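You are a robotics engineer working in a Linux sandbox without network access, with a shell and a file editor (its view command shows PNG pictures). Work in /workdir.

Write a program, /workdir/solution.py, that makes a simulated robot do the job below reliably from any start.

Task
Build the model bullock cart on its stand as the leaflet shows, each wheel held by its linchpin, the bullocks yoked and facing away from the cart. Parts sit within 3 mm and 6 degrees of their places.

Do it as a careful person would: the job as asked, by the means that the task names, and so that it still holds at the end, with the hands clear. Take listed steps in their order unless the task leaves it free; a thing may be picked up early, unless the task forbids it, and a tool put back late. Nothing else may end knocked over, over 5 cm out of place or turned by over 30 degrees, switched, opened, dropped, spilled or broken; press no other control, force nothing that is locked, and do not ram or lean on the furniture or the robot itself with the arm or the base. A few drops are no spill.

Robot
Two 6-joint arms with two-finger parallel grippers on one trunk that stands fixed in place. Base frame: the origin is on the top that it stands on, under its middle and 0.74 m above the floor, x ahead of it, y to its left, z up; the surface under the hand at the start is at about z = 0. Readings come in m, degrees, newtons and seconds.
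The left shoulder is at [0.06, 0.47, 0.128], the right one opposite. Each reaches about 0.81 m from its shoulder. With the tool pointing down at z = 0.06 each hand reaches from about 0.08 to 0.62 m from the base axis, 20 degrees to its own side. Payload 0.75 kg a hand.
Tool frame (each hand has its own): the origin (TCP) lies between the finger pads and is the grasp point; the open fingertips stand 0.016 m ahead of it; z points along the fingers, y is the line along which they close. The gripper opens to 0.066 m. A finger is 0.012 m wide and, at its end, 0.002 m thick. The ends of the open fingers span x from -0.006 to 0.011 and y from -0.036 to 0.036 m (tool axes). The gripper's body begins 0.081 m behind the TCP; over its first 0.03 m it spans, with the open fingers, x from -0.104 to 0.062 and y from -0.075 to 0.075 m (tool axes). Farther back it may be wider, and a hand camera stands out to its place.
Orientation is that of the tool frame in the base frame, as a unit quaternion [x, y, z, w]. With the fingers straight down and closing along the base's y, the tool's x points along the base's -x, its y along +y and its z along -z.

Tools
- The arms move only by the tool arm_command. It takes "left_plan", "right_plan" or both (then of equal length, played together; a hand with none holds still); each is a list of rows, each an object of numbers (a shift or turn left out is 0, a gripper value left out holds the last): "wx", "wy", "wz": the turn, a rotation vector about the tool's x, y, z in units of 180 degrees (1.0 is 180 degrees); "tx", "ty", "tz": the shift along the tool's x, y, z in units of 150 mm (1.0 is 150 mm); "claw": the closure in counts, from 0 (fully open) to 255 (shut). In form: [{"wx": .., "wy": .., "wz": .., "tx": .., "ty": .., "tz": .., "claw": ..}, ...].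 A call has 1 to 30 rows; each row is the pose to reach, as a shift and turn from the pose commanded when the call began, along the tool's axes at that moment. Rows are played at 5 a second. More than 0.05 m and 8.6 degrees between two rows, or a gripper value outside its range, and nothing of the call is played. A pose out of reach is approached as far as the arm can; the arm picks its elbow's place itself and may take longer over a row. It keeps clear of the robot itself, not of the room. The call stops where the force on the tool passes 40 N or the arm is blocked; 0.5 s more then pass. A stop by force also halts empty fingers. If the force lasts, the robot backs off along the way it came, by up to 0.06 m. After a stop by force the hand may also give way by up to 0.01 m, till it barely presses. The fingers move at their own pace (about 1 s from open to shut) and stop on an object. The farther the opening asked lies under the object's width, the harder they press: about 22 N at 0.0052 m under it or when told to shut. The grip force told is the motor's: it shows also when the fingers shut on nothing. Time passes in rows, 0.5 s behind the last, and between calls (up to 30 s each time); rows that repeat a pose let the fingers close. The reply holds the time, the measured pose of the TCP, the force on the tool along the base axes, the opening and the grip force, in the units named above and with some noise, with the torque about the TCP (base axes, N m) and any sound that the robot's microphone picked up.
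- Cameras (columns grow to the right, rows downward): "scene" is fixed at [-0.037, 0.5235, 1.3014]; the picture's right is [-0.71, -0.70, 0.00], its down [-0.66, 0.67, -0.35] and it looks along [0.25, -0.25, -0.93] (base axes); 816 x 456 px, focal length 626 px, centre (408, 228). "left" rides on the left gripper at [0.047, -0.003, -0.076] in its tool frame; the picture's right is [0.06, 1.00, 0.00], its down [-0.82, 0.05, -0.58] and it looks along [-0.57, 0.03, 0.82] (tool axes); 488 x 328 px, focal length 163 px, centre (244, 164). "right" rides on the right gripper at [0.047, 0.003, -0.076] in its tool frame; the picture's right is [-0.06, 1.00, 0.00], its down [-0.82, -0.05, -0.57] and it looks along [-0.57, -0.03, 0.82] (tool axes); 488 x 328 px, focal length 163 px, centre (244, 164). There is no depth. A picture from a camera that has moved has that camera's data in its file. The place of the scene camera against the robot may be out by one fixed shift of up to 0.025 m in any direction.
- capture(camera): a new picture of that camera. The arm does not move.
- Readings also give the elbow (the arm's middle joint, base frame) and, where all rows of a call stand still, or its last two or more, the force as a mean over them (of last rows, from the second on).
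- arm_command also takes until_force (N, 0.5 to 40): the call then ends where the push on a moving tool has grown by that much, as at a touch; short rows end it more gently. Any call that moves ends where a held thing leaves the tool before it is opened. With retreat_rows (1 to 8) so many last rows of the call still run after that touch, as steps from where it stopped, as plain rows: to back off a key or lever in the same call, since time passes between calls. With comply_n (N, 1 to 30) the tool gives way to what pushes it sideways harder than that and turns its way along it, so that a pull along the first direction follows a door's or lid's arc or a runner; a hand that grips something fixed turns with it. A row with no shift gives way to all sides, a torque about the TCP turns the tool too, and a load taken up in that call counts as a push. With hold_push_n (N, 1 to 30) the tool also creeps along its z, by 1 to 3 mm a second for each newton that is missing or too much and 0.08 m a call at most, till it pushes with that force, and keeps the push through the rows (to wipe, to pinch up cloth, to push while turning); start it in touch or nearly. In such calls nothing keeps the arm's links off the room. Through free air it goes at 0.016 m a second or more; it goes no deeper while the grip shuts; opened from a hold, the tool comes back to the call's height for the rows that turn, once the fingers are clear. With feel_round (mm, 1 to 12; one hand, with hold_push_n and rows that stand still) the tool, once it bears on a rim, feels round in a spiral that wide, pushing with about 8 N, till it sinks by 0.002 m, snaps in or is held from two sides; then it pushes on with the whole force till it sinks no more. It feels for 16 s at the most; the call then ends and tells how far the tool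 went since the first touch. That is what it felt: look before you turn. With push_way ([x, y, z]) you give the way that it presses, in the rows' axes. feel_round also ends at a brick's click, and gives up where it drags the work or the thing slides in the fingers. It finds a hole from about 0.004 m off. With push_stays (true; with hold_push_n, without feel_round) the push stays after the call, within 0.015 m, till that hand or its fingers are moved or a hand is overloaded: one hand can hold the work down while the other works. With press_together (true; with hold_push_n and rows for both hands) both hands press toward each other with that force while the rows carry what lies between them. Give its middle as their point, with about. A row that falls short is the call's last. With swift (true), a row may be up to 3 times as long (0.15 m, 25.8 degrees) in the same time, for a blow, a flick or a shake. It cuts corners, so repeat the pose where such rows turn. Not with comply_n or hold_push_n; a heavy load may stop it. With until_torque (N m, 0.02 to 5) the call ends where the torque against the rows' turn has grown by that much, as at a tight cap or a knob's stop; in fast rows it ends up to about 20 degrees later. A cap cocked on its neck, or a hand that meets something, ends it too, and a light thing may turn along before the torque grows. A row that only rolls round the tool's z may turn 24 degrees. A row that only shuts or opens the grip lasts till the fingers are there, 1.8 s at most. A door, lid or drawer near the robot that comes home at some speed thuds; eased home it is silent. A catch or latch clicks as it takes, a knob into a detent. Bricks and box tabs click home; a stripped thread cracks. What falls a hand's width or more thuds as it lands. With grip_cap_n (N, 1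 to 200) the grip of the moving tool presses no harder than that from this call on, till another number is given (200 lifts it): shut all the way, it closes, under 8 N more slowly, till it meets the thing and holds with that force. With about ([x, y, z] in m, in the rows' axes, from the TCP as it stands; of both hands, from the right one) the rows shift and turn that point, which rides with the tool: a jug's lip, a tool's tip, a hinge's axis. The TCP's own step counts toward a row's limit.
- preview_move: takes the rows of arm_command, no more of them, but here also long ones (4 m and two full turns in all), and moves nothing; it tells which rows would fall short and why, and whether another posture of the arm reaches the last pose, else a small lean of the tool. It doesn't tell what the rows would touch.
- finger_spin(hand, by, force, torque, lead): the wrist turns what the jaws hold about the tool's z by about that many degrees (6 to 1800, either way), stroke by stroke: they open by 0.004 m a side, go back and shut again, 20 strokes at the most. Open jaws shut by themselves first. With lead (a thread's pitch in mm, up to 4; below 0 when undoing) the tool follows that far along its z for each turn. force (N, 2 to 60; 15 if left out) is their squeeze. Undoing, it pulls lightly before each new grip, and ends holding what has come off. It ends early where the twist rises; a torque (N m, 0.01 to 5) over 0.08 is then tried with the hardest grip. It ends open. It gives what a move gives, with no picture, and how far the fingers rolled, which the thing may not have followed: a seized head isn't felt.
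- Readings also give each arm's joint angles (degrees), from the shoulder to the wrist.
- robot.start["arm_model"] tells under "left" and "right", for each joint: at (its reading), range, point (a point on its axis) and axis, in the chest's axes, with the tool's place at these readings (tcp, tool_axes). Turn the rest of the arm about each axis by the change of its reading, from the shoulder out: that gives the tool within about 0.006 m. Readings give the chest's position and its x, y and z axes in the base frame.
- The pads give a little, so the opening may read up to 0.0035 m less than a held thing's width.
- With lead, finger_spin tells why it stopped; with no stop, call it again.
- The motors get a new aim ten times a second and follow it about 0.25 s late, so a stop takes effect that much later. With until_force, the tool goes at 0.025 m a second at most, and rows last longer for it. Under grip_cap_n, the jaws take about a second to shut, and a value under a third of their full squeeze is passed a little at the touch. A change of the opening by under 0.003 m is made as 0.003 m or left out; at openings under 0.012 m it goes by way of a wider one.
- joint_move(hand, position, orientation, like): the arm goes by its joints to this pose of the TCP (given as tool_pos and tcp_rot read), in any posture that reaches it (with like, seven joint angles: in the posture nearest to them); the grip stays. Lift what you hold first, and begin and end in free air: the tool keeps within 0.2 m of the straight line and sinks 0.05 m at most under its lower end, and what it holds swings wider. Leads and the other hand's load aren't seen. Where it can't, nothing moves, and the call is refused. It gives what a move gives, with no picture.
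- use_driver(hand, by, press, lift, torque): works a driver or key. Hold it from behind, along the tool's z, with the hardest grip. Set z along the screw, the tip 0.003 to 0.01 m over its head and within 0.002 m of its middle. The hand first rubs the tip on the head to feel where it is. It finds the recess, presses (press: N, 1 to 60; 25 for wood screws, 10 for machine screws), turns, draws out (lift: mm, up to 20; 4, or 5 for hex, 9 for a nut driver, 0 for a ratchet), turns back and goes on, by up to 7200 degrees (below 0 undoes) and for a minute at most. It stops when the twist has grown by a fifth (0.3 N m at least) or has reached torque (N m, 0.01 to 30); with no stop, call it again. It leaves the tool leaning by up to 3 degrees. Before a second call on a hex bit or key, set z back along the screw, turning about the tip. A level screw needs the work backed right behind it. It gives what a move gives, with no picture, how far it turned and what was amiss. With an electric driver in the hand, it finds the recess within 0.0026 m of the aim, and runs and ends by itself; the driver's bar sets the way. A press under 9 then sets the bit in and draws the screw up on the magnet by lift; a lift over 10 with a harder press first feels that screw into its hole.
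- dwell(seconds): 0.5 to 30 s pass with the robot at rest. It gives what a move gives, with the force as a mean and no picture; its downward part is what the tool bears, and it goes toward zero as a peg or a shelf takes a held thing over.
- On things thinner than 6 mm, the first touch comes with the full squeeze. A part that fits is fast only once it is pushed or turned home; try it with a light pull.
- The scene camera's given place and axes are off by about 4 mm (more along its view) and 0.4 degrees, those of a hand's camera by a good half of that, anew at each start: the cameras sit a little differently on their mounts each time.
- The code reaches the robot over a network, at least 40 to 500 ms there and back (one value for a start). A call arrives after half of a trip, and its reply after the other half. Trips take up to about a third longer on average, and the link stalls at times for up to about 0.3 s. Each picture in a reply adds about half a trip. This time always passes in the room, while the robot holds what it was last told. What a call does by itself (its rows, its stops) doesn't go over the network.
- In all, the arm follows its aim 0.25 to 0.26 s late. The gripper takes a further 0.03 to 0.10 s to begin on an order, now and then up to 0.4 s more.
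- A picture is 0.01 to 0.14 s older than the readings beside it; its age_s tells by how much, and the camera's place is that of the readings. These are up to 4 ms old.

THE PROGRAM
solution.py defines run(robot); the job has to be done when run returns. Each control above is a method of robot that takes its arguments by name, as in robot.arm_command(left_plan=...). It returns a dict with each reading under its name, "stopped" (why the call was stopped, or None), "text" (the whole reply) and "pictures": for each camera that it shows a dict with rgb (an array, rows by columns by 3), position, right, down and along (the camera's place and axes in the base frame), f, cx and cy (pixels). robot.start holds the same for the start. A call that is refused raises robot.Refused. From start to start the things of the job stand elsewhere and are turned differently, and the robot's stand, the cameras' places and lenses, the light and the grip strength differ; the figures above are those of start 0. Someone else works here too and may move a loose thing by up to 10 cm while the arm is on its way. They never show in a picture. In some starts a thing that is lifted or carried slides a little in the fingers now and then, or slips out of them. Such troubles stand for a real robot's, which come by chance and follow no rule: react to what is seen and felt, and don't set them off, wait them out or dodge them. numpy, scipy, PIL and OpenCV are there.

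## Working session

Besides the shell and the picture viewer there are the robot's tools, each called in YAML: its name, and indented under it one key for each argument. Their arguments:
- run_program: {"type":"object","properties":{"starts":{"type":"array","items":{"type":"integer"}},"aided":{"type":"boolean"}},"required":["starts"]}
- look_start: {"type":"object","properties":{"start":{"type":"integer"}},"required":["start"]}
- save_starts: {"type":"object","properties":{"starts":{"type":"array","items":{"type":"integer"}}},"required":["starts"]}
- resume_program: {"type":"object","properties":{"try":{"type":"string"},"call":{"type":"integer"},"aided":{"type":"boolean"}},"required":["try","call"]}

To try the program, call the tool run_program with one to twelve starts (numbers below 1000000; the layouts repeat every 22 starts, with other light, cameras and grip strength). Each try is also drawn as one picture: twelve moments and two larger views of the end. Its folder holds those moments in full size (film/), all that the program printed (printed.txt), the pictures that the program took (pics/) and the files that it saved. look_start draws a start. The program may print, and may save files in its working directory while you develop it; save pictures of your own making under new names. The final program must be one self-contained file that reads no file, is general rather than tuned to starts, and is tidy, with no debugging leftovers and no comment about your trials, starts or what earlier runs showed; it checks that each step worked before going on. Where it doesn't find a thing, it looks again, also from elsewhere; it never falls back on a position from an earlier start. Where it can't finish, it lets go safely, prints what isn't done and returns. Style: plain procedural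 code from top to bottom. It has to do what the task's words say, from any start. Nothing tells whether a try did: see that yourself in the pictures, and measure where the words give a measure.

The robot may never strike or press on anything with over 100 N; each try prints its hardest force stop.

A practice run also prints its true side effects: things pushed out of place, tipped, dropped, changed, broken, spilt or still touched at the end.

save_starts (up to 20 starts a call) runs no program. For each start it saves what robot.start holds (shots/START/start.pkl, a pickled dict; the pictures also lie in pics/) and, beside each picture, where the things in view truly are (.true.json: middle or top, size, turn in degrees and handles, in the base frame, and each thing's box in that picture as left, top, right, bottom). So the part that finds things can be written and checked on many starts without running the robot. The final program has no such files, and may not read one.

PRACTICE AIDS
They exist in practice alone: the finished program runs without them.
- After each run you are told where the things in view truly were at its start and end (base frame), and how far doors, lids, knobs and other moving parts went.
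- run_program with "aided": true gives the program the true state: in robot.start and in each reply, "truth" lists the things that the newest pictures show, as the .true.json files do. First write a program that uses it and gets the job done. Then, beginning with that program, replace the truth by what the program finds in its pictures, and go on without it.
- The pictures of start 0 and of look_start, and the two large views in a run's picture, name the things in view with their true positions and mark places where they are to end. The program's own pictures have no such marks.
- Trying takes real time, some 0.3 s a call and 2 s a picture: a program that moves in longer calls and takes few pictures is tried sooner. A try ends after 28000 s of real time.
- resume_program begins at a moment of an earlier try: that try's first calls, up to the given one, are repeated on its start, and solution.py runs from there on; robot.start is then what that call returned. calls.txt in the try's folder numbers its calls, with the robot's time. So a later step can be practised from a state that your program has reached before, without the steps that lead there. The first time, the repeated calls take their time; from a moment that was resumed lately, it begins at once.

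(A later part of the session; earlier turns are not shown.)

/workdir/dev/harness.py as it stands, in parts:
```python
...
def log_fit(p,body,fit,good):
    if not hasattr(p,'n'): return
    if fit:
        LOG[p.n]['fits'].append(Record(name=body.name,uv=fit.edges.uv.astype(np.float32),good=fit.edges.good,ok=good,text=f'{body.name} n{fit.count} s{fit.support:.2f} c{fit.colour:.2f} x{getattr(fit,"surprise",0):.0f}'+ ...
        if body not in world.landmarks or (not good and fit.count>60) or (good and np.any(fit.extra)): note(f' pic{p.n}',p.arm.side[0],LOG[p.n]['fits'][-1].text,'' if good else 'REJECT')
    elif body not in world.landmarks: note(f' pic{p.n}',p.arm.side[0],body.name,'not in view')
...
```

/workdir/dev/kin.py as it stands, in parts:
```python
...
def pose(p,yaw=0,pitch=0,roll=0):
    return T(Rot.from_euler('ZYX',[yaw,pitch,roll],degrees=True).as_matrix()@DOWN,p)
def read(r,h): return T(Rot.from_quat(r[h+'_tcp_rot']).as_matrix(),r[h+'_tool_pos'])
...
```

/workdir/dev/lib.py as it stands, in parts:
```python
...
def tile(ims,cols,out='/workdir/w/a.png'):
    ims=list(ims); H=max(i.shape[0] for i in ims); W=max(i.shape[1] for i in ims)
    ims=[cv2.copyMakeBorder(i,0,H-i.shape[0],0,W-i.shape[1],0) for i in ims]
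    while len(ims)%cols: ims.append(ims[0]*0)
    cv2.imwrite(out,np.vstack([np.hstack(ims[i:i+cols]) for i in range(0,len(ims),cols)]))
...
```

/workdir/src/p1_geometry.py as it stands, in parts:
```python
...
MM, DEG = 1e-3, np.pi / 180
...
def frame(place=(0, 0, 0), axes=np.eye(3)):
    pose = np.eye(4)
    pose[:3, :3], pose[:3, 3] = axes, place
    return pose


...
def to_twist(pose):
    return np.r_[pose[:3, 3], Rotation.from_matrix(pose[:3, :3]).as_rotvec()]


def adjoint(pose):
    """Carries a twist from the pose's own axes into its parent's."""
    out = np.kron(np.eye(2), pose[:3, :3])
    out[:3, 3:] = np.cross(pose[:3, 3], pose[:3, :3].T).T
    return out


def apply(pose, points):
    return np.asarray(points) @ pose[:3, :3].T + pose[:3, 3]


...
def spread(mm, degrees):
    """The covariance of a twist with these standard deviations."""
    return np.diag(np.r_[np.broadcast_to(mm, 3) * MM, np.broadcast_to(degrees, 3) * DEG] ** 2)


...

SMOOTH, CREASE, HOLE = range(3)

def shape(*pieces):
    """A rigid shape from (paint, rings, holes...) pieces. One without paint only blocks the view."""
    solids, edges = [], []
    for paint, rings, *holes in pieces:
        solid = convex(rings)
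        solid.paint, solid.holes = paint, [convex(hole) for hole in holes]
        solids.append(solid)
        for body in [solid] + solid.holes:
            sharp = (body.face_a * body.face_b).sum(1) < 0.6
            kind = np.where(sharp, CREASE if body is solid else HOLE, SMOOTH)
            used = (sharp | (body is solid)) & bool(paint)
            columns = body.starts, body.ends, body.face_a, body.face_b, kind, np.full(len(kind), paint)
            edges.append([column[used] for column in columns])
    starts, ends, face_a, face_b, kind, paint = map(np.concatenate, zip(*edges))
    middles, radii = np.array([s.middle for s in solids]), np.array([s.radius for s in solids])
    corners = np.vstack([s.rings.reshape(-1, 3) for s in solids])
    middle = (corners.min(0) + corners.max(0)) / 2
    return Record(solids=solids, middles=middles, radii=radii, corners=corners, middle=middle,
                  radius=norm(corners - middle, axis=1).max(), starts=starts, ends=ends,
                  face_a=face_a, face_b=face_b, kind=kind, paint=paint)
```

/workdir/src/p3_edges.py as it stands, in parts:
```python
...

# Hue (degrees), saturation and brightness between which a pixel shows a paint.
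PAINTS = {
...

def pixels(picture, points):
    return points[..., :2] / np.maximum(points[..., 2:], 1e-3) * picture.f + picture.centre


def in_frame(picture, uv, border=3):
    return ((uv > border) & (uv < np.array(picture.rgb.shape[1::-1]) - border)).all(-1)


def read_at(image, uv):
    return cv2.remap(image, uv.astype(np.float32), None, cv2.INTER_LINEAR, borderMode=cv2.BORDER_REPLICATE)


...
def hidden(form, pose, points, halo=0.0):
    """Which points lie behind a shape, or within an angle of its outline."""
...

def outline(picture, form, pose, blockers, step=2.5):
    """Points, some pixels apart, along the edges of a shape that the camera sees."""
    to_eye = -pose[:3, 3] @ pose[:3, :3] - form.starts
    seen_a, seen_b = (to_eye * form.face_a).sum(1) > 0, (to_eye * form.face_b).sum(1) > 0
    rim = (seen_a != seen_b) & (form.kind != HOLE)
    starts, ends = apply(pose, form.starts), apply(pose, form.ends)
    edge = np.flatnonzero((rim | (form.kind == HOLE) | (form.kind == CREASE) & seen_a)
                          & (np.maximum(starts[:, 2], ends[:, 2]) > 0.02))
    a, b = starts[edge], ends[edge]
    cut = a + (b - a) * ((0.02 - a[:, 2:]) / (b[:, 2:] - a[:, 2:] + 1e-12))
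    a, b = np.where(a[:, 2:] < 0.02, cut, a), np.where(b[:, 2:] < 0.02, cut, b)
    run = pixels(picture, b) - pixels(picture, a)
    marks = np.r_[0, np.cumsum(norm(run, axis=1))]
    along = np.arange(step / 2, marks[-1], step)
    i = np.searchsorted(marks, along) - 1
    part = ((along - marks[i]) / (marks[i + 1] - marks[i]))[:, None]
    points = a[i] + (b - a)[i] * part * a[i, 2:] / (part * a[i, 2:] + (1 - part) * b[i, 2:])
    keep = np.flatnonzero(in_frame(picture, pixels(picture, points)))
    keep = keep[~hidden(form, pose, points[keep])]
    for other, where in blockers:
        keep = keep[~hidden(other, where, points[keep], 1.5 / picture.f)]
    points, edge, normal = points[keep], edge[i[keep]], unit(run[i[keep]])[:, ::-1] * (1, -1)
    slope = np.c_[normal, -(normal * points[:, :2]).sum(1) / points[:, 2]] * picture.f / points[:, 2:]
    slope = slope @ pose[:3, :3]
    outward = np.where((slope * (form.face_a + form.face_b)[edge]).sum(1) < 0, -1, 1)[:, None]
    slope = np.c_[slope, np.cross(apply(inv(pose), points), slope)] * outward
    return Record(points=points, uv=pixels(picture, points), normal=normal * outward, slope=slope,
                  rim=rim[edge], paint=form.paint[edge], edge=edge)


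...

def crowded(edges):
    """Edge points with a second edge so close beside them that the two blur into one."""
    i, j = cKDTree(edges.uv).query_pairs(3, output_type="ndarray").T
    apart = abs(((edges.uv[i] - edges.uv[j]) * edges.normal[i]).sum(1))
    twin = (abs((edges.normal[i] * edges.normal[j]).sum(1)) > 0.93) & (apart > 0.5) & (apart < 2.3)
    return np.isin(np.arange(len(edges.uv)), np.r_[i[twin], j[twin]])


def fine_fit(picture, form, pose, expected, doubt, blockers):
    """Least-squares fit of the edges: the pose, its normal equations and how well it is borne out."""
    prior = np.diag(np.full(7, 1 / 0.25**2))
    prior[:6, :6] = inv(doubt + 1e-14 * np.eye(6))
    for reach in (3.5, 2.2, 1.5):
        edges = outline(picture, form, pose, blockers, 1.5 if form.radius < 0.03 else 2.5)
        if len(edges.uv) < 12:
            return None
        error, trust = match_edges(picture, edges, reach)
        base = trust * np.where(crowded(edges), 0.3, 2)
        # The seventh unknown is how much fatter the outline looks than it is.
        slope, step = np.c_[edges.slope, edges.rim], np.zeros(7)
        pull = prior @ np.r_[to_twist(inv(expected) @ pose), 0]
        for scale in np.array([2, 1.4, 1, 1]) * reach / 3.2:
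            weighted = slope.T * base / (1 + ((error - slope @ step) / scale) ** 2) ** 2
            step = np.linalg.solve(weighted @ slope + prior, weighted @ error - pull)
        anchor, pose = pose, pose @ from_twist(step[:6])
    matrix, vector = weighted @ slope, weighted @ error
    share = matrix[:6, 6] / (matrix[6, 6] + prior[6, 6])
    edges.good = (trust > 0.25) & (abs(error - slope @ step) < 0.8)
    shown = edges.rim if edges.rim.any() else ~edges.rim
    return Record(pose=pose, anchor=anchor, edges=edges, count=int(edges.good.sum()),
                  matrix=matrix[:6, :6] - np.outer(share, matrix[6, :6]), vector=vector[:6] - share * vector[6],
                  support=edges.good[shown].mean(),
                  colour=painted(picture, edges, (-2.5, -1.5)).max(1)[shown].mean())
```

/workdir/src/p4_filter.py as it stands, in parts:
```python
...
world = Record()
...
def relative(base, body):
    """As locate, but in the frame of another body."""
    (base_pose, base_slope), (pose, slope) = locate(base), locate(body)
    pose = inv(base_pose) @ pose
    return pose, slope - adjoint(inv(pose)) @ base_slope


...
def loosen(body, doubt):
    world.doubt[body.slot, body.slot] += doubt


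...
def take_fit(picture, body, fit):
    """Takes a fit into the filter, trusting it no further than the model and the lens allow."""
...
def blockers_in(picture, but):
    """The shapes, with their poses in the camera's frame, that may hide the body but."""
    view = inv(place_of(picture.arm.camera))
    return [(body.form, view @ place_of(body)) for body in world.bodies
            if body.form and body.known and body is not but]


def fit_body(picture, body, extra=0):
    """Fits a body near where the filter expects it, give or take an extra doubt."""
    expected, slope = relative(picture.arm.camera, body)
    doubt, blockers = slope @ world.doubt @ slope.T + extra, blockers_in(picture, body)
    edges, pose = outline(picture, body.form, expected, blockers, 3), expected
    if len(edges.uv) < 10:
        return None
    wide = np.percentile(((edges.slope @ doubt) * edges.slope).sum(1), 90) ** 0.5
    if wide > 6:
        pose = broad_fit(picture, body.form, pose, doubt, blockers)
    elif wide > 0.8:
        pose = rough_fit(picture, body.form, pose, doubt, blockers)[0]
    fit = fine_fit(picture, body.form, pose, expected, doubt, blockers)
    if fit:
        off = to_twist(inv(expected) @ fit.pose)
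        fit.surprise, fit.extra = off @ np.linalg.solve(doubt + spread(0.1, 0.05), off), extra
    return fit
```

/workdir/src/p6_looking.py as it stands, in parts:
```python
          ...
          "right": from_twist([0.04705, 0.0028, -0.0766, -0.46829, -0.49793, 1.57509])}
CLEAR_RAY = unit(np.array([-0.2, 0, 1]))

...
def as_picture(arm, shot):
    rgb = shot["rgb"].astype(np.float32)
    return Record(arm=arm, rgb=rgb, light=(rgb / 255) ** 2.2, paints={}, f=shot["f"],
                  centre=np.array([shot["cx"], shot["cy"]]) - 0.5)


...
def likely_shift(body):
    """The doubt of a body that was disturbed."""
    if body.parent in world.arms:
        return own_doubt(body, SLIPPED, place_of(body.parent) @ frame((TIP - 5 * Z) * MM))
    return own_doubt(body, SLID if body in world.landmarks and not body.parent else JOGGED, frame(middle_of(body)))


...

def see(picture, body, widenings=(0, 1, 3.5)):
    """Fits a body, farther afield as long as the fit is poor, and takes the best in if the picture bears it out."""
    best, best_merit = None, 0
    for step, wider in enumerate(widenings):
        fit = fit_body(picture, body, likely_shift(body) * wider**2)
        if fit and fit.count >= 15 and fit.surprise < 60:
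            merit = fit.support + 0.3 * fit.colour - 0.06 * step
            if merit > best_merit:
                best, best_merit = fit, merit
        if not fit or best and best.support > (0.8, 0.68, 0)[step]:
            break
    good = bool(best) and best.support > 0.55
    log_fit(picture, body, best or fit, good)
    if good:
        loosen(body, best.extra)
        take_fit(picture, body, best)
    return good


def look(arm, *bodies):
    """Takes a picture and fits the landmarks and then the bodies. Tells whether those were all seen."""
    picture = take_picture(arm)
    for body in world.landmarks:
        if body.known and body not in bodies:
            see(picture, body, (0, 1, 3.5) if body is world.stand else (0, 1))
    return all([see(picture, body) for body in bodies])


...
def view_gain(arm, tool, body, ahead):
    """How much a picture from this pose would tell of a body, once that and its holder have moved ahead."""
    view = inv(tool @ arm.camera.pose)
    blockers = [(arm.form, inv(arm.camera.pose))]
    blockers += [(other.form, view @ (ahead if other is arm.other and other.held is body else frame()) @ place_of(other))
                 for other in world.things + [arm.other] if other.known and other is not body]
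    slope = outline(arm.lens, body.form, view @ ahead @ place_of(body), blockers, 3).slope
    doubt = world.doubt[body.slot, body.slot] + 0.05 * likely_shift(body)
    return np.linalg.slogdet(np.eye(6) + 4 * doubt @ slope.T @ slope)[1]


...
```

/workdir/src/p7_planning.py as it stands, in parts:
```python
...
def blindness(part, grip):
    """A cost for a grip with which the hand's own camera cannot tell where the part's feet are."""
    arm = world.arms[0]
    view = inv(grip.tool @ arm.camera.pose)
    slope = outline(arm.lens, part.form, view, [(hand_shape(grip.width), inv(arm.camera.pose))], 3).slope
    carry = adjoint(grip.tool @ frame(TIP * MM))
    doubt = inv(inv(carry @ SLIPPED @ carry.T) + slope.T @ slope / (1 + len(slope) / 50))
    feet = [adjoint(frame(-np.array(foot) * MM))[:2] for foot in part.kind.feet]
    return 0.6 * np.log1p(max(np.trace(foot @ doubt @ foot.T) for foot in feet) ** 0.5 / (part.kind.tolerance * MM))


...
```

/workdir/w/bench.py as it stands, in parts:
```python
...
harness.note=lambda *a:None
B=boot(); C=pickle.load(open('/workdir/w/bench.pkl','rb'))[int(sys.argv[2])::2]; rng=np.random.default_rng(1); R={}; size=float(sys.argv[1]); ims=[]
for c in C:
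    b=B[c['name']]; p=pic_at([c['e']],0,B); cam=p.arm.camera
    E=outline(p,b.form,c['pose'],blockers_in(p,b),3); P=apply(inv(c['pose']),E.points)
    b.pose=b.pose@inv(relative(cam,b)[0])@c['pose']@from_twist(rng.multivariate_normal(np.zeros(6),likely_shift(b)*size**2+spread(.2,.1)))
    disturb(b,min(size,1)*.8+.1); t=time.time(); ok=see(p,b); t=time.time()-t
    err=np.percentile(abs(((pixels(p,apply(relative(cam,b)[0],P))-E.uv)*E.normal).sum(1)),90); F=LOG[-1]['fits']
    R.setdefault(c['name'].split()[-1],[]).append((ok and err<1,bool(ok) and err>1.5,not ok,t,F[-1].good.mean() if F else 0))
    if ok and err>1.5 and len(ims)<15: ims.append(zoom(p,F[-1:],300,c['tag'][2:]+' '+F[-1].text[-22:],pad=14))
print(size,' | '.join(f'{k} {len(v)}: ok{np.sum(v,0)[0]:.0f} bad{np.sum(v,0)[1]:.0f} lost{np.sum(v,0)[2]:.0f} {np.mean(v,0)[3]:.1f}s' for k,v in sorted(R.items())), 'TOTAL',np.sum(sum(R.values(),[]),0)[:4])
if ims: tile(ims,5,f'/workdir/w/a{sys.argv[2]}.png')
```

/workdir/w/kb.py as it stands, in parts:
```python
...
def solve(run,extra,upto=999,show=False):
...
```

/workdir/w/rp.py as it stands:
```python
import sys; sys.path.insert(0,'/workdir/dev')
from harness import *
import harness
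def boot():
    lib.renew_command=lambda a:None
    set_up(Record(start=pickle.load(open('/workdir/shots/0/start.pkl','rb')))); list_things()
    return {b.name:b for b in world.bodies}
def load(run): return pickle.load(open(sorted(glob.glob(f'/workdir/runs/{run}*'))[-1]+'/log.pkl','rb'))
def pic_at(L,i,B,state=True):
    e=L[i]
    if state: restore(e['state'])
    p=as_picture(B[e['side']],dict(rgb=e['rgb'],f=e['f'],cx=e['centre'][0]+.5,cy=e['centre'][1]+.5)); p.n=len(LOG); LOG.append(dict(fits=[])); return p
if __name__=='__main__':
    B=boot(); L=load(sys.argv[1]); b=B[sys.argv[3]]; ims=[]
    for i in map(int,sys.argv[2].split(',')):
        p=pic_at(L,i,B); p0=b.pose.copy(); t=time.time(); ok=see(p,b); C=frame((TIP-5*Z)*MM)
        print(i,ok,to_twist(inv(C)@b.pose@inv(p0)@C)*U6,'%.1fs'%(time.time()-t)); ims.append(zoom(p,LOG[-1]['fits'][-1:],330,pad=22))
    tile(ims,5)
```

```bash
cd /workdir; python3 - <<'E'
s=open('src/p3_edges.py').read()
a=s.index('# Hue (degrees)'); b=s.index('def pixels(')
s=s[:a]+'''# Ranges of hue (degrees), richness and brightness within which a pixel shows a paint.
# Richness is the saturation, raised toward yellow because glare shifts warm colours that way.
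RED, DARK = ((-10, 12), (0.42, 9), (0.18, 2)), ((-999, 999), (-1, 0.5), (-1, 0.42))
PAINTS = {
    "red": [RED], "black": [DARK], "tyre": [RED, ((-999, 999), (-1, 0.55), (-1, 0.55))],
    "orange": [((10, 31), (0.62, 9), (0.3, 2)), ((17, 36), (0.38, 9), (0.88, 2))],
    "brass": [((26, 63), (0.7, 9), (0.25, 2))],
    "yellow": [((33, 66), (0.8, 9), (0.25, 2))],
    "green": [((85, 150), (0.6, 9), (0.12, 2))],
    "blue": [((210, 255), (0.5, 9), (0.12, 2))],
    "pink": [((-35, -8), (0.35, 9), (0.2, 2))],
    "pine": [((29, 90), (0.17, 0.7), (0.2, 2))],
    "brown": [((13, 34), (0.2, 0.8), (0.12, 2))],
    "white": [((-999, 999), (-1, 0.35), (0.42, 2))],
    "grey": [((-999, 999), (-1, 0.28), (0.15, 2))],
}


def remembered(function):
    """Makes a function of a picture keep its results with that picture."""
    def lookup(picture, *more):
        if (function, *more) not in picture.kept:
            picture.kept[(function, *more)] = function(picture, *more)
        return picture.kept[(function, *more)]
    return lookup


@remembered
def colour_levels(picture):
    hue, saturation, value = cv2.split(cv2.cvtColor(picture.rgb / 255, cv2.COLOR_RGB2HSV))
    hue = (hue + 80) % 360 - 80
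    return hue, saturation * (1 + 0.05 * np.clip(hue - 30, 0, 30)), value


@remembered
def likeness(picture, paint, blur=0):
    """For each pixel, how well its colour suits the paint, from 0 to 1."""
    if blur:
        return cv2.GaussianBlur(likeness(picture, paint), (0, 0), blur)
    best = 0
    for ranges in PAINTS[paint]:
        like = 1
        for level, (low, high), soft in zip(colour_levels(picture), ranges, (6, 0.18, 0.12)):
            like = like * np.clip(0.5 + np.minimum(level - low, high - level) / soft, 0, 1)
        best = np.maximum(best, like)
    return best


@remembered
def edge_maps(picture, blur=0):
    """For eight directions, one below the other, how near each pixel is to an edge that faces that way."""
    if blur:
        grown = cv2.dilate(edge_maps(picture), np.ones((2 * blur - 1, 2 * blur - 1)))
        return cv2.GaussianBlur(grown, (0, 0), 0.7 * blur)
    dx, dy = (cv2.Sobel(picture.rgb, -1, k, 1 - k, scale=0.057) for k in (1, 0))
    xx, xy, yy = (cv2.transform(product, np.ones((1, 3))) for product in (dx * dx, dx * dy, dy * dy))
    peak = cv2.dilate(xx + yy, np.ones((3, 3))) + 1e-3
    ways = np.array([(np.cos(a) ** 2, np.sin(2 * a), np.sin(a) ** 2) for a in np.arange(8) * np.pi / 8], np.float32)
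    return np.vstack(np.tensordot(ways, [xx, xy, yy] / peak, 1) ** 2 * np.clip((peak**0.5 - 2) / 6, 0, 1))


'''+s[b:]
a=s.index('    return Record(points=points, uv=pixels'); b=s.index('def crowded(')
s=s[:a]+'''    uv, normal, outer = pixels(picture, points), normal * outward, rim[edge]
    beyond = np.c_[(uv + 2 * normal - picture.centre) / picture.f, np.ones(len(uv))]
    outer[outer] = ~hidden(form, pose, beyond[outer])
    return Record(points=points, uv=uv, normal=normal, slope=slope, rim=rim[edge], outer=outer,
                  paint=form.paint[edge], edge=edge, weight=np.where(outer, 1, 0.3))


def across(edges, offsets, aside=0.0):
    """Pixel positions on lines across the edges."""
    start = edges.uv + aside * edges.normal[:, ::-1] * (1, -1)
    return start[:, None] + np.asarray(offsets)[:, None] * edges.normal[:, None]


def paint_merit(picture, edges, uv, blur=0):
    """How well the colours on either side of each edge point would suit it at some pixel positions."""
    merit, step = np.full(uv.shape[:2], 0.7), edges.normal[:, None] * (1.5 + 0.6 * blur)
    for paint in PAINTS.keys() & set(edges.paint):
        i = edges.rim & (edges.paint == paint)
        if i.any():
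            inside, outside = (read_at(likeness(picture, paint, 0.6 * blur), uv[i] + s * step[i]) for s in (-1, 1))
            merit[i] = inside * (1 - OUTW * outside * edges.outer[i, None])
    return merit


def merits(picture, edges, poses, blur):
    """How well an outline lies on the picture after each of some motions in the camera's frame."""
    uv = pixels(picture, np.einsum("kij,nj->nki", poses[:, :3, :3], edges.points, optimize=True) + poses[:, :3, 3])
    layer = np.rint(np.arctan2(*edges.normal.T[::-1]) / np.pi * 8) % 8
    sharp = read_at(edge_maps(picture, blur), uv + np.outer(layer, (0, len(picture.rgb)))[:, None])
    colour = paint_merit(picture, edges, uv, blur)
    merit = np.where(in_frame(picture, uv, 0), W0 * sharp + W1 * sharp * colour + W2 * colour, 0.3)
    return edges.weight @ merit / (edges.weight.sum() + 3)


def motions(pose, about, twists):
    """Twists of a shape about one of its points, as motions in the camera's frame."""
    moves = np.tile(frame(), (len(twists), 1, 1))
    moves[:, :3, :3], moves[:, :3, 3] = Rotation.from_rotvec(twists[:, 3:]).as_matrix(), twists[:, :3]
    return pose @ frame(about) @ moves @ inv(pose @ frame(about))


def thinned(edges, count):
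    step = len(edges.uv) // count + 1
    return Record(**{name: column[::step] for name, column in vars(edges).items()})


def rough_fits(picture, form, pose, doubt, blockers):
    """A few poses within the doubt that suit the picture, from a search that narrows step by step."""
    carry, chance = adjoint(frame(-form.middle)), np.random.default_rng(0)
    root = np.linalg.cholesky(carry @ doubt @ carry.T + 1e-14 * np.eye(6))
    first = outline(picture, form, pose, blockers)
    to_pixels = first.slope @ inv(carry) @ root
    wide = np.percentile(norm(to_pixels, axis=1), 75)
    leaders, size = [np.zeros(6)], 1.15
    for stage in range(int(np.clip(np.log2(wide + 0.1) + 2, 2, 6))):
        blur, found = int(np.clip(size * wide / BD, 1, 5)), []
        for leader in leaders:
            start = motions(pose, form.middle, leader[None] @ root.T)[0]
            edges = thinned(outline(picture, form, start @ pose, blockers) if stage else first, NP)
            if len(edges.uv) < 8:
                continue
            tries = leader + chance.normal(size=(N1 if stage else N0, 6)) * size
            for inner in range(2):
                moves = motions(pose, form.middle, tries @ root.T) @ inv(start)
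                score = GAIN * merits(picture, edges, moves, blur) - 0.5 * (tries**2).sum(1)
                order = np.argsort(-score)[:len(tries) // 20]
                found += zip(score[order], tries[order])
                tries = np.repeat(tries[order], 12, 0) + chance.normal(size=(12 * len(order), 6)) * size * 0.35
        leaders = []
        for _, candidate in sorted(found, key=lambda pair: -pair[0]):
            if all(np.std(to_pixels @ (candidate - other)) > max(SEP * size * wide, 1) for other in leaders):
                leaders.append(candidate)
            if len(leaders) >= (K0 if size * wide > 4 else K1):
                break
        size *= 0.5
    return [move @ pose for move in motions(pose, form.middle, np.reshape(leaders, (-1, 6)) @ root.T)]


def match_edges(picture, edges, reach):
    """For each edge point, how far off the picture's edge is and how far that can be trusted."""
    offsets = np.arange(-reach - 1, reach + 1.01, 0.25)
    light = sum(read_at(picture.light, across(edges, offsets, aside)) for aside in (-1, 0, 1)) / 3
    change = norm((light[:, 4:] - light[:, :-4]) * 116 * (light.mean(1, keepdims=True) + 0.004) ** -0.55, axis=2)
    offsets, before, here, after = offsets[3:-3], change[:, :-2], change[:, 1:-1], change[:, 2:]
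    colour = CF + (1 - CF) * paint_merit(picture, edges, across(edges, offsets))
    merit = ((here >= before) & (here > after)) * np.minimum(here, 25) ** 0.7 * colour * np.exp(-((offsets / reach) ** 2))
    at = np.arange(len(merit)), merit.argmax(1)
    bend = np.minimum(before[at] - 2 * here[at] + after[at], -1e-6)
    trust = np.clip((here[at] - 3) / 9, 0, 1) * (merit[at] > 0)
    return offsets[at[1]] + 0.125 * (before[at] - after[at]) / bend, trust, colour[at]


'''+s[b:]
s=s.replace('''        error, trust = match_edges(picture, edges, reach)
        base = trust * np.where(crowded(edges), 0.3, 2)''','''        error, trust, colour = match_edges(picture, edges, reach)
        base = trust * colour * np.where(crowded(edges), 0.3, 2) * np.where(edges.rim, 1, CRW)''')
a=s.index('    shown = edges.rim if'); 
s=s[:a]+'''    colour = paint_merit(picture, edges, edges.uv[:, None])[:, 0]
    close = np.minimum(2 * trust, 1) / (1 + ((error - slope @ step) / 0.7) ** 4)
    return Record(pose=pose, anchor=anchor, edges=edges, count=int(edges.good.sum()),
                  matrix=matrix[:6, :6] - np.outer(share, matrix[6, :6]), vector=vector[:6] - share * vector[6],
                  support=np.average(edges.good, weights=edges.weight), colour=np.average(colour, weights=edges.weight),
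                  merit=edges.weight @ (V0 * close + V1 * close * colour + V2 * colour) / (edges.weight.sum() + 3))
'''
s=s.replace("# Ranges of hue","OUTW,W0,W1,W2,BD,NP,N0,N1,GAIN,SEP,K0,K1,CF,CRW,V0,V1,V2=.6,.3,.4,.3,3,110,1500,240,70,.35,5,3,.4,.5,.4,.4,.2\nMG0,MG1=.02,.4\n# Ranges of hue")
open('src/p3_edges.py','w').write(s)
s=open('src/p4_filter.py').read()
a=s.index('def fit_body(')
s=s[:a]+'''def best_fit(picture, form, expected, doubt, blockers):
    """The best fit of a shape within a doubt, or None if too little of it would be in view."""
    edges = outline(picture, form, expected, blockers, 3)
    if len(edges.uv) < 10:
        return None
    wide = np.percentile(((edges.slope @ doubt) * edges.slope).sum(1), 90) ** 0.5
    starts = [expected] * int(wide < 3) + (rough_fits(picture, form, expected, doubt, blockers) if wide > 0.8 else [])
    fits = [fit for fit in (fine_fit(picture, form, start, expected, doubt, blockers) for start in starts) if fit]
    for fit in fits:
        off = to_twist(inv(expected @ frame(form.middle)) @ fit.pose @ frame(form.middle))
        off = adjoint(frame(form.middle)) @ off
        fit.surprise = off @ np.linalg.solve(doubt + spread(0.1, 0.05), off)
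        fit.merit -= 0.5 * fit.surprise / 150
    return max(fits, key=lambda fit: fit.merit, default=None)


def fit_body(picture, body, extra=0):
    """Fits a body near where the filter expects it, give or take an extra doubt."""
    expected, slope = relative(picture.arm.camera, body)
    return best_fit(picture, body.form, expected, slope @ world.doubt @ slope.T + extra, blockers_in(picture, body))
'''
open('src/p4_filter.py','w').write(s)
s=open('src/p6_looking.py').read()
s=s.replace("paints={}","kept={}")
a=s.index('def see('); b=s.index('def look(')
s=s[:a]+'''def see(picture, body, widenings=(0, 1, 3.5)):
    """Fits a body, farther afield while the fit is poor, and takes the best fit in. None: it is not in view."""
    best, extra = None, 0
    for wider in widenings:
        fit = fit_body(picture, body, likely_shift(body) * wider**2)
        if fit and (not best or fit.merit > best.merit + MG0 + MG1 / len(fit.edges.uv) ** 0.5):
            best, extra = fit, likely_shift(body) * wider**2
        if not best or best.merit > GOOD:
            break
    good = best and best.count >= 15 and best.support > 0.55 and best.surprise < 50
    if best: best.extra = extra
    log_fit(picture, body, best, good)
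    if good:
        loosen(body, extra)
        take_fit(picture, body, best)
    return good


'''+s[b:]
s=s.replace("CLEAR_RAY =","GOOD=.72\nCLEAR_RAY =")
open('src/p6_looking.py','w').write(s)
s=open('dev/harness.py').read(); s=s.replace("c{fit.colour:.2f} x","c{fit.colour:.2f} m{fit.merit:.2f} x"); open('dev/harness.py','w').write(s)
s=open('w/bench.py').read(); s=s.replace("B=boot();","[setattr(lib,a.split('=')[0],eval(a.split('=')[1])) for a in sys.argv[3:]]\nB=boot();").replace("F[-1].good.mean() if F else 0","float(F[-1].text.split(' m')[-1][:4]) if F else 0").replace("{np.mean(v,0)[3]:.1f}s'","m{np.median(v,0)[4]:.2f}'").replace("print(size,","print(sys.argv[1:],").replace("[-22:]","[-28:]"); open('w/bench.py','w').write(s)
E
export OMP_NUM_THREADS=1 OPENBLAS_NUM_THREADS=1; python3 w/bench.py 1 0 & python3 w/bench.py 3 1; wait
```

```text
['1', '0'] bed 31: ok15 bad15 lost1 m0.61 | bullock 35: ok33 bad0 lost0 m0.66 | doll 14: ok12 bad1 lost0 m0.80 | linchpin 18: ok13 bad4 lost0 m0.66 | rail 40: ok38 bad1 lost0 m0.69 | stand 55: ok54 bad1 lost0 m0.77 | wheel 34: ok30 bad0 lost0 m0.69 | yoke 15: ok15 bad0 lost0 m0.73 TOTAL [210.    22.     1.    66.12]Traceback (most recent call last):
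  File "/workdir/w/bench.py", line 14, in <module>
    print(sys.argv[1:],' | '.join(f'{k} {len(v)}: ok{np.sum(v,0)[0]:.0f} bad{np.sum(v,0)[1]:.0f} lost{np.sum(v,0)[2]:.0f} m{np.median(v,0)[4]:.2f}' for k,v in sorted(R.items())), 'TOTAL',np.sum(sum(R.values(),[]),0)[:4])
                       ~~~~~~~~~~^^^^^^^^^^^^^^^^^^^^^^^^^^^^^^^^^^^^^^^^^^^^^^^^^^^^^^^^^^^^^^^^^^^^^^^^^^^^^^^^^^^^^^^^^^^^^^^^^^^^^^^^^^^^^^^^^^^^^^^^^^^^^^^^^^^^^^^^^^^^^^^^
  File "/workdir/w/bench.py", line 14, in <genexpr>
    print(sys.argv[1:],' | '.join(f'{k} {len(v)}: ok{np.sum(v,0)[0]:.0f} bad{np.sum(v,0)[1]:.0f} lost{np.sum(v,0)[2]:.0f} m{np.median(v,0)[4]:.2f}' for k,v in sorted(R.items())), 'TOTAL',np.sum(sum(R.values(),[]),0)[:4])
                                                     ~~~~~~^^^^^
    return _wrapreduction(
        a, np.add, 'sum', axis, dtype, out,
        keepdims=keepdims, initial=initial, where=where
    )
    return ufunc.reduce(obj, axis, dtype, out, **passkwargs)
           ~~~~~~~~~~~~^^^^^^^^^^^^^^^^^^^^^^^^^^^^^^^^^^^^^
TypeError: unsupported operand type(s) for +: 'bool' and 'NoneType'
```

```bash
cd /workdir; sed -i 's/append((ok and err<1,/append((bool(ok) and err<1,/' w/bench.py; export OMP_NUM_THREADS=1 OPENBLAS_NUM_THREADS=1; python3 w/bench.py 3 1
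```

```text
['3', '1'] bed 31: ok17 bad10 lost3 m0.68 | bullock 39: ok37 bad0 lost0 m0.67 | doll 19: ok10 bad6 lost0 m0.77 | linchpin 15: ok9 bad4 lost0 m0.71 | rail 49: ok38 bad10 lost0 m0.70 | stand 39: ok38 bad1 lost0 m0.74 | wheel 37: ok23 bad12 lost0 m0.69 | yoke 12: ok10 bad1 lost0 m0.78 TOTAL [182.    44.     3.    98.52]
```

View /workdir/w/a0.png

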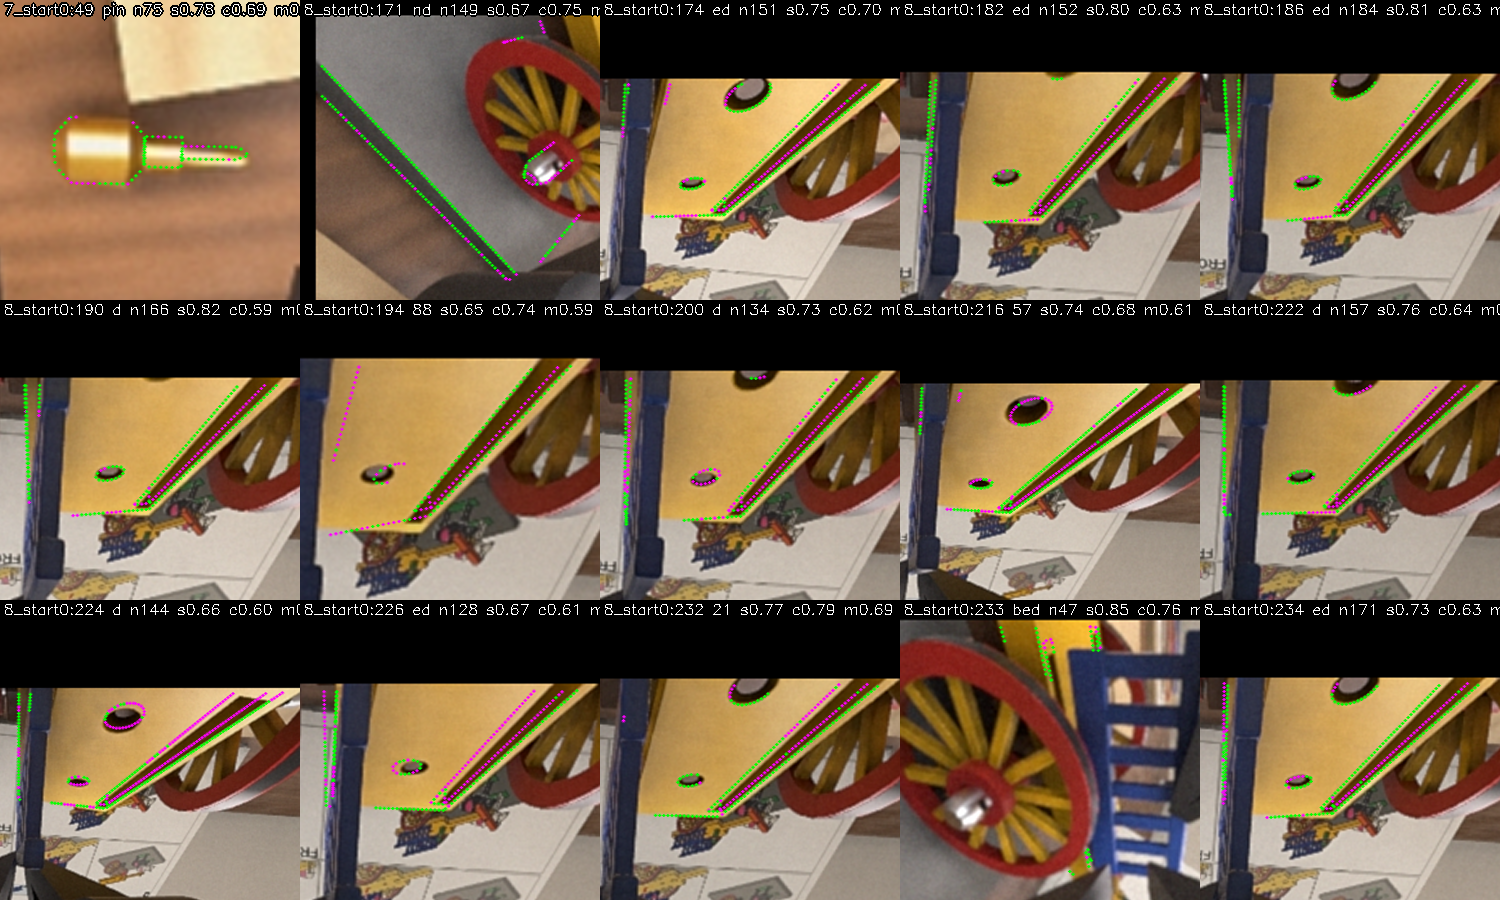

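```bash
cd /workdir; python3 - <<'E'
s=open('src/p1_geometry.py').read()
a=s.index("        for body in [solid] + solid.holes:"); b=s.index("    starts, ends, face_a, face_b, kind, paint = map")
s=s[:a]+'''        for body in ([solid] + solid.holes if paint else []):
            faces = np.array([body.face_a, body.face_b])
            kind = np.where(faces.prod(0).sum(1) < 0.6, CREASE, SMOOTH)
            on_surface = ((body.starts + body.ends) / 2 @ solid.normals.T - solid.offsets).max(1) > -0.05 * MM
            if body is not solid:
                kind[:] = MOUTH
                faces *= np.where(abs(faces @ body.normals[-1]) > 0.9, 1, -1)[..., None]
            columns = body.starts, body.ends, *faces, kind, np.full(len(kind), paint)
            edges.append([column[on_surface] for column in columns])
'''+s[b:]
s=s.replace("SMOOTH, CREASE, HOLE = range(3)","SMOOTH, CREASE, MOUTH = range(3)")
open('src/p1_geometry.py','w').write(s)
s=open('src/p3_edges.py').read()
s=s.replace("rim = (seen_a != seen_b) & (form.kind != HOLE)","rim = seen_a != seen_b")
s=s.replace('''np.flatnonzero((rim | (form.kind == HOLE) | (form.kind == CREASE) & seen_a)
                          & (np.maximum(starts[:, 2], ends[:, 2]) > 0.02))''','''np.flatnonzero((rim | (form.kind != SMOOTH) & seen_a) & (np.maximum(starts[:, 2], ends[:, 2]) > 0.02))''')
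s=s.replace("weight=np.where(outer, 1, 0.3))","weight=np.where(outer | (form.kind[edge] == MOUTH), 1, 0.3))")
s=s.replace('''        i = edges.rim & (edges.paint == paint)
        if i.any():
            inside, outside = (read_at(likeness(picture, paint, 0.6 * blur), uv[i] + s * step[i]) for s in (-1, 1))
            merit[i] = inside * (1 - OUTW * outside * edges.outer[i, None])
''','''        i = edges.paint == paint
        inside, outside = (read_at(likeness(picture, paint, 0.6 * blur), uv[i] + s * step[i]) for s in (-1, 1))
        merit[i] = np.where(edges.outer[i, None], inside * (1 - OUTW * outside), INW * np.maximum(inside, outside))
''')
s=s.replace("MG0,MG1=","INW=.8\nMG0,MG1=").replace('"yellow": [((33, 66), (0.8, 9), (0.25, 2))]','"yellow": [((33, 66), (0.7, 9), (0.2, 2))]')
open('src/p3_edges.py','w').write(s)
s=open('w/bench.py').read()
s=s.replace("    b.pose=b.pose@inv","    ref=fine_fit(p,b.form,c['pose'],c['pose'],spread(1,1),blockers_in(p,b)); ref=ref.merit if ref else 0\n    b.pose=b.pose@inv")
s=s.replace("c['tag'][2:]+' '+F[-1].text[-28:]","c['tag'][2:].replace('_start','.')+' r%.2f'%ref+F[-1].text[F[-1].text.rindex(' m'):]").replace("if ok and err>1.5 and len(ims)<15:","if ok and err>1.5 and len(ims)<20 and sum(x[1] for x in R[c['name'].split()[-1]])<5:")
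s=s.replace("if F else 0))","if F else 0,0)); R[c['name'].split()[-1]][-1]=R[c['name'].split()[-1]][-1][:5]+(bool(ok) and err>1.5 and R[c['name'].split()[-1]][-1][4]<ref-.04,)").replace("[:4])\nif","[[0,1,2,3,5]])\nif")
open('w/bench.py','w').write(s)
E
export OMP_NUM_THREADS=1 OPENBLAS_NUM_THREADS=1; python3 w/bench.py 1 0 & python3 w/bench.py 3 1; wait
```

```text
['1', '0'] bed 31: ok27 bad3 lost0 m0.70 | bullock 35: ok32 bad0 lost0 m0.65 | doll 14: ok12 bad1 lost0 m0.81 | linchpin 18: ok15 bad2 lost0 m0.65 | rail 40: ok35 bad3 lost0 m0.69 | stand 55: ok54 bad1 lost0 m0.78 | wheel 34: ok30 bad1 lost0 m0.68 | yoke 15: ok15 bad0 lost0 m0.74 TOTAL [220.    11.     0.    69.76   2.  ]
['3', '1'] bed 31: ok27 bad3 lost1 m0.72 | bullock 39: ok37 bad1 lost0 m0.66 | doll 19: ok10 bad6 lost0 m0.77 | linchpin 15: ok10 bad3 lost0 m0.70 | rail 49: ok41 bad7 lost0 m0.68 | stand 39: ok38 bad1 lost0 m0.75 | wheel 37: ok19 bad16 lost0 m0.67 | yoke 12: ok11 bad0 lost0 m0.77 TOTAL [193.    37.     1.   100.39  13.  ]
```

View /workdir/w/a1.png

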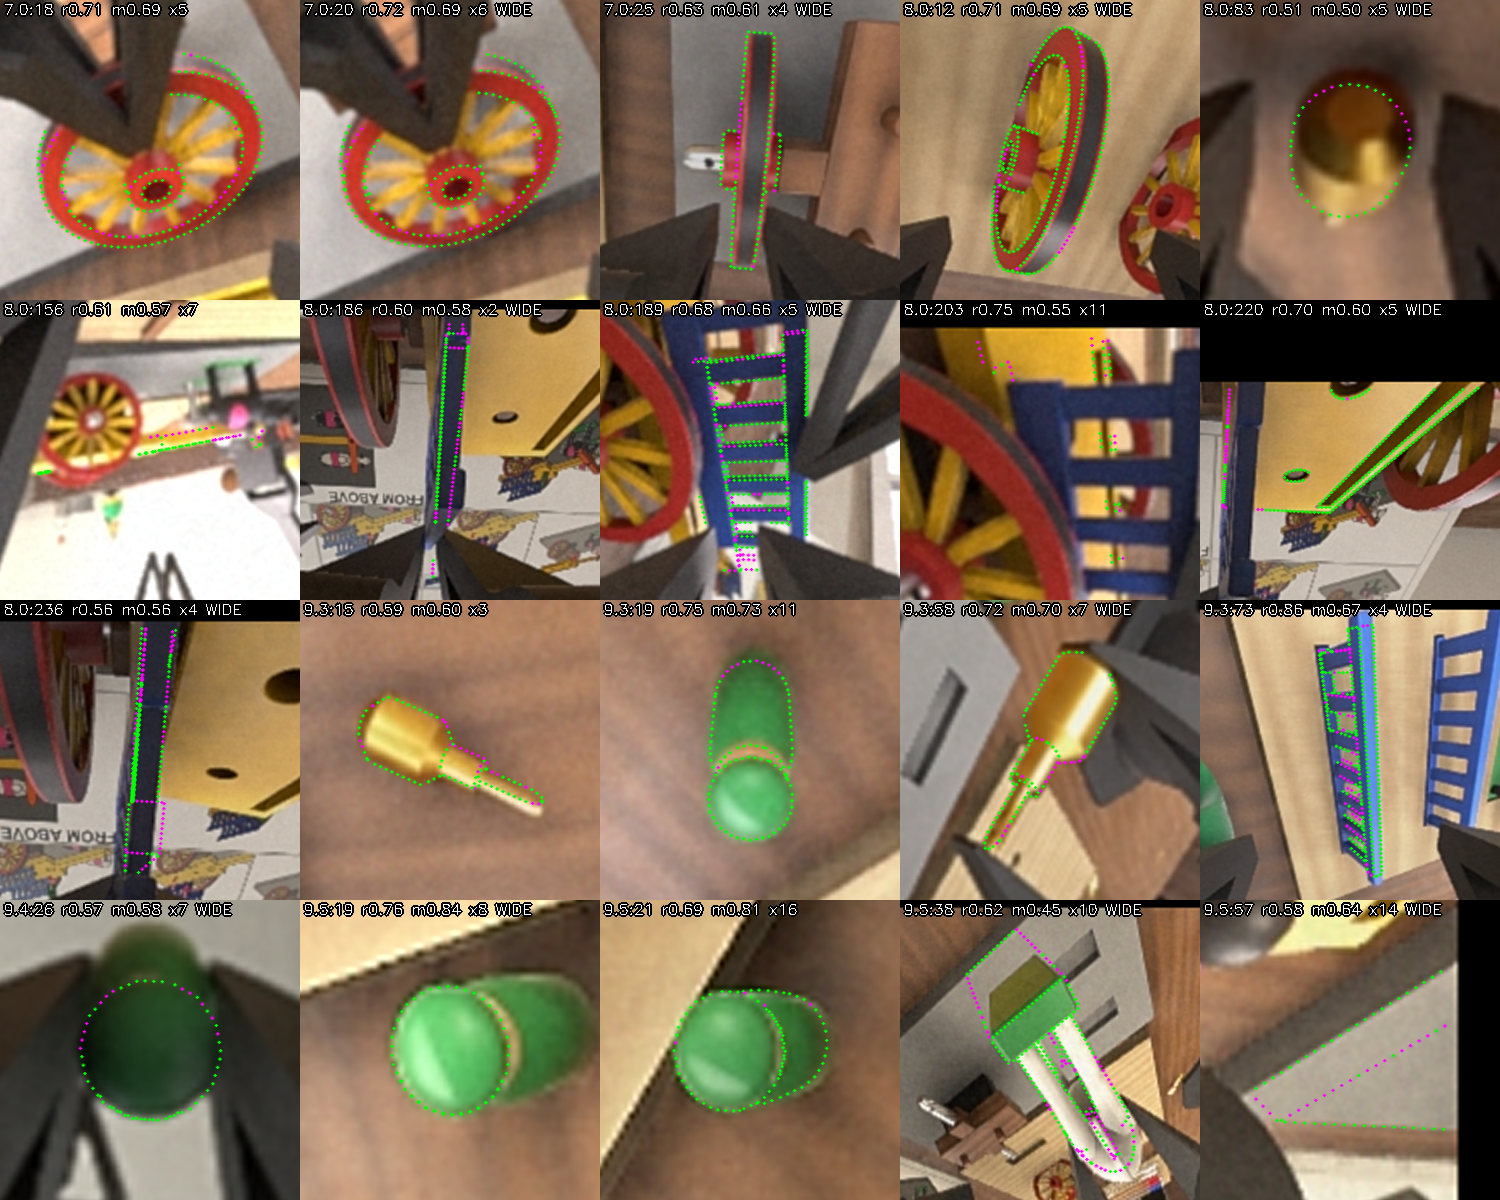

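```bash
cd /workdir; python3 - <<'E'
s=open('src/p3_edges.py').read()
s=s.replace("    return edges.weight @ merit / (edges.weight.sum() + 3)\n","    return np.average(merit, 0, edges.weight)\n")
s=s.replace('''            edges = thinned(outline(picture, form, start @ pose, blockers) if stage else first, NP)
            if len(edges.uv) < 8:
                continue
''','''            edges = outline(picture, form, start @ pose, blockers) if stage else first
            if len(edges.uv) < 8:
                continue
            share, edges = min(edges.weight.sum() / first.weight.sum(), SH), thinned(edges, NP)
''').replace("score = GAIN * merits(picture, edges, moves, blur) - ","score = GAIN * share * (merits(picture, edges, moves, blur) - BG) - ")
s=s.replace("outline(picture, form, pose, blockers, 1.5 if form.radius < 0.03 else 2.5)","outline(picture, form, pose, blockers)")
s=s.replace('''def outline(picture, form, pose, blockers, step=2.5):
    """Points, some pixels apart, along the edges of a shape that the camera sees."""
''','''def outline(picture, form, pose, blockers):
    """Points, some pixels apart, along the edges of a shape that the camera sees."""
    step = 1.5 if form.radius < 0.03 else 2.5
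''')
s=s.replace("merit=edges.weight @ (V0 * close + V1 * close * colour + V2 * colour) / (edges.weight.sum() + 3))","merit=np.average(V0 * close + V1 * close * colour + V2 * colour, weights=edges.weight))")
s=s.replace("INW=.8","INW,SH,BG=.8,1.25,.35")
open('src/p3_edges.py','w').write(s)
s=open('src/p4_filter.py').read()
s=s.replace("expected, blockers, 3)","expected, blockers)").replace("        fit.merit -= 0.5 * fit.surprise / 150\n","        fit.score = (fit.merit - BG) * min(fit.edges.weight.sum() / edges.weight.sum(), SH) - fit.surprise / 300\n").replace("key=lambda fit: fit.merit","key=lambda fit: fit.score")
open('src/p4_filter.py','w').write(s)
s=open('src/p6_looking.py').read()
s=s.replace("fit.merit > best.merit + MG0","fit.score > best.score + MG0").replace("blockers, 3).slope","blockers).slope")
open('src/p6_looking.py','w').write(s)
s=open('src/p7_planning.py').read(); s=s.replace("inv(arm.camera.pose))], 3)","inv(arm.camera.pose))])"); open('src/p7_planning.py','w').write(s)
s=open('w/bench.py').read()
s=s.replace("blockers_in(p,b),3); P=apply(inv(c['pose']),E.points)","blockers_in(p,b))")
s=s.replace("err=np.percentile(abs(((pixels(p,apply(relative(cam,b)[0],P))-E.uv)*E.normal).sum(1)),90);","""E2=outline(p,b.form,relative(cam,b)[0],[]); k=cKDTree(np.c_[E2.uv,E2.normal*4]).query(np.c_[E.uv,E.normal*4])[1]; d=E2.uv[k]-E.uv; err=np.percentile(np.maximum(abs((d*E2.normal[k]).sum(1)),norm(d,axis=1)-1.5)[E.weight==1],90) if (E.weight==1).any() else 0;""")
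open('w/bench.py','w').write(s)
E
cat > w/bb.sh <<'E'
export OMP_NUM_THREADS=1 OPENBLAS_NUM_THREADS=1; cd /workdir
python3 w/bench.py 1 0 $@ > w/o0.txt & python3 w/bench.py 3 1 $@ > w/o1.txt; wait; echo "$@" $(sed 's/.*TOTAL//' w/o0.txt w/o1.txt)
E
sh w/bb.sh; cat w/o0.txt w/o1.txt; sh w/bb.sh OUTW=.9; sh w/bb.sh BD=5; sh w/bb.sh K0=8 K1=4
```

```text
[227. 9. 0. 63.54 0. ] [201. 27. 1. 93.55 13. ]
['1', '0'] bed 31: ok27 bad3 lost0 m0.73 | bullock 35: ok35 bad0 lost0 m0.68 | doll 14: ok12 bad1 lost0 m0.84 | linchpin 18: ok14 bad3 lost0 m0.69 | rail 40: ok36 bad1 lost0 m0.72 | stand 55: ok54 bad1 lost0 m0.82 | wheel 34: ok34 bad0 lost0 m0.71 | yoke 15: ok15 bad0 lost0 m0.77 TOTAL [227.     9.     0.    63.54   0.  ]
['3', '1'] bed 31: ok25 bad4 lost1 m0.76 | bullock 39: ok37 bad1 lost0 m0.68 | doll 19: ok13 bad4 lost0 m0.86 | linchpin 15: ok11 bad3 lost0 m0.73 | rail 49: ok40 bad7 lost0 m0.71 | stand 39: ok37 bad1 lost0 m0.79 | wheel 37: ok27 bad7 lost0 m0.69 | yoke 12: ok11 bad0 lost0 m0.84 TOTAL [201.    27.     1.    93.55  13.  ]
OUTW=.9 [227. 8. 0. 68.31 0. ] [203. 23. 1. 97.27 9. ]
BD=5 [230. 7. 0. 62.6 0. ] [207. 23. 1. 101.78 10. ]
K0=8 K1=4 [228. 8. 0. 93.17 2. ] [202. 26. 1. 146.46 8. ]
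```

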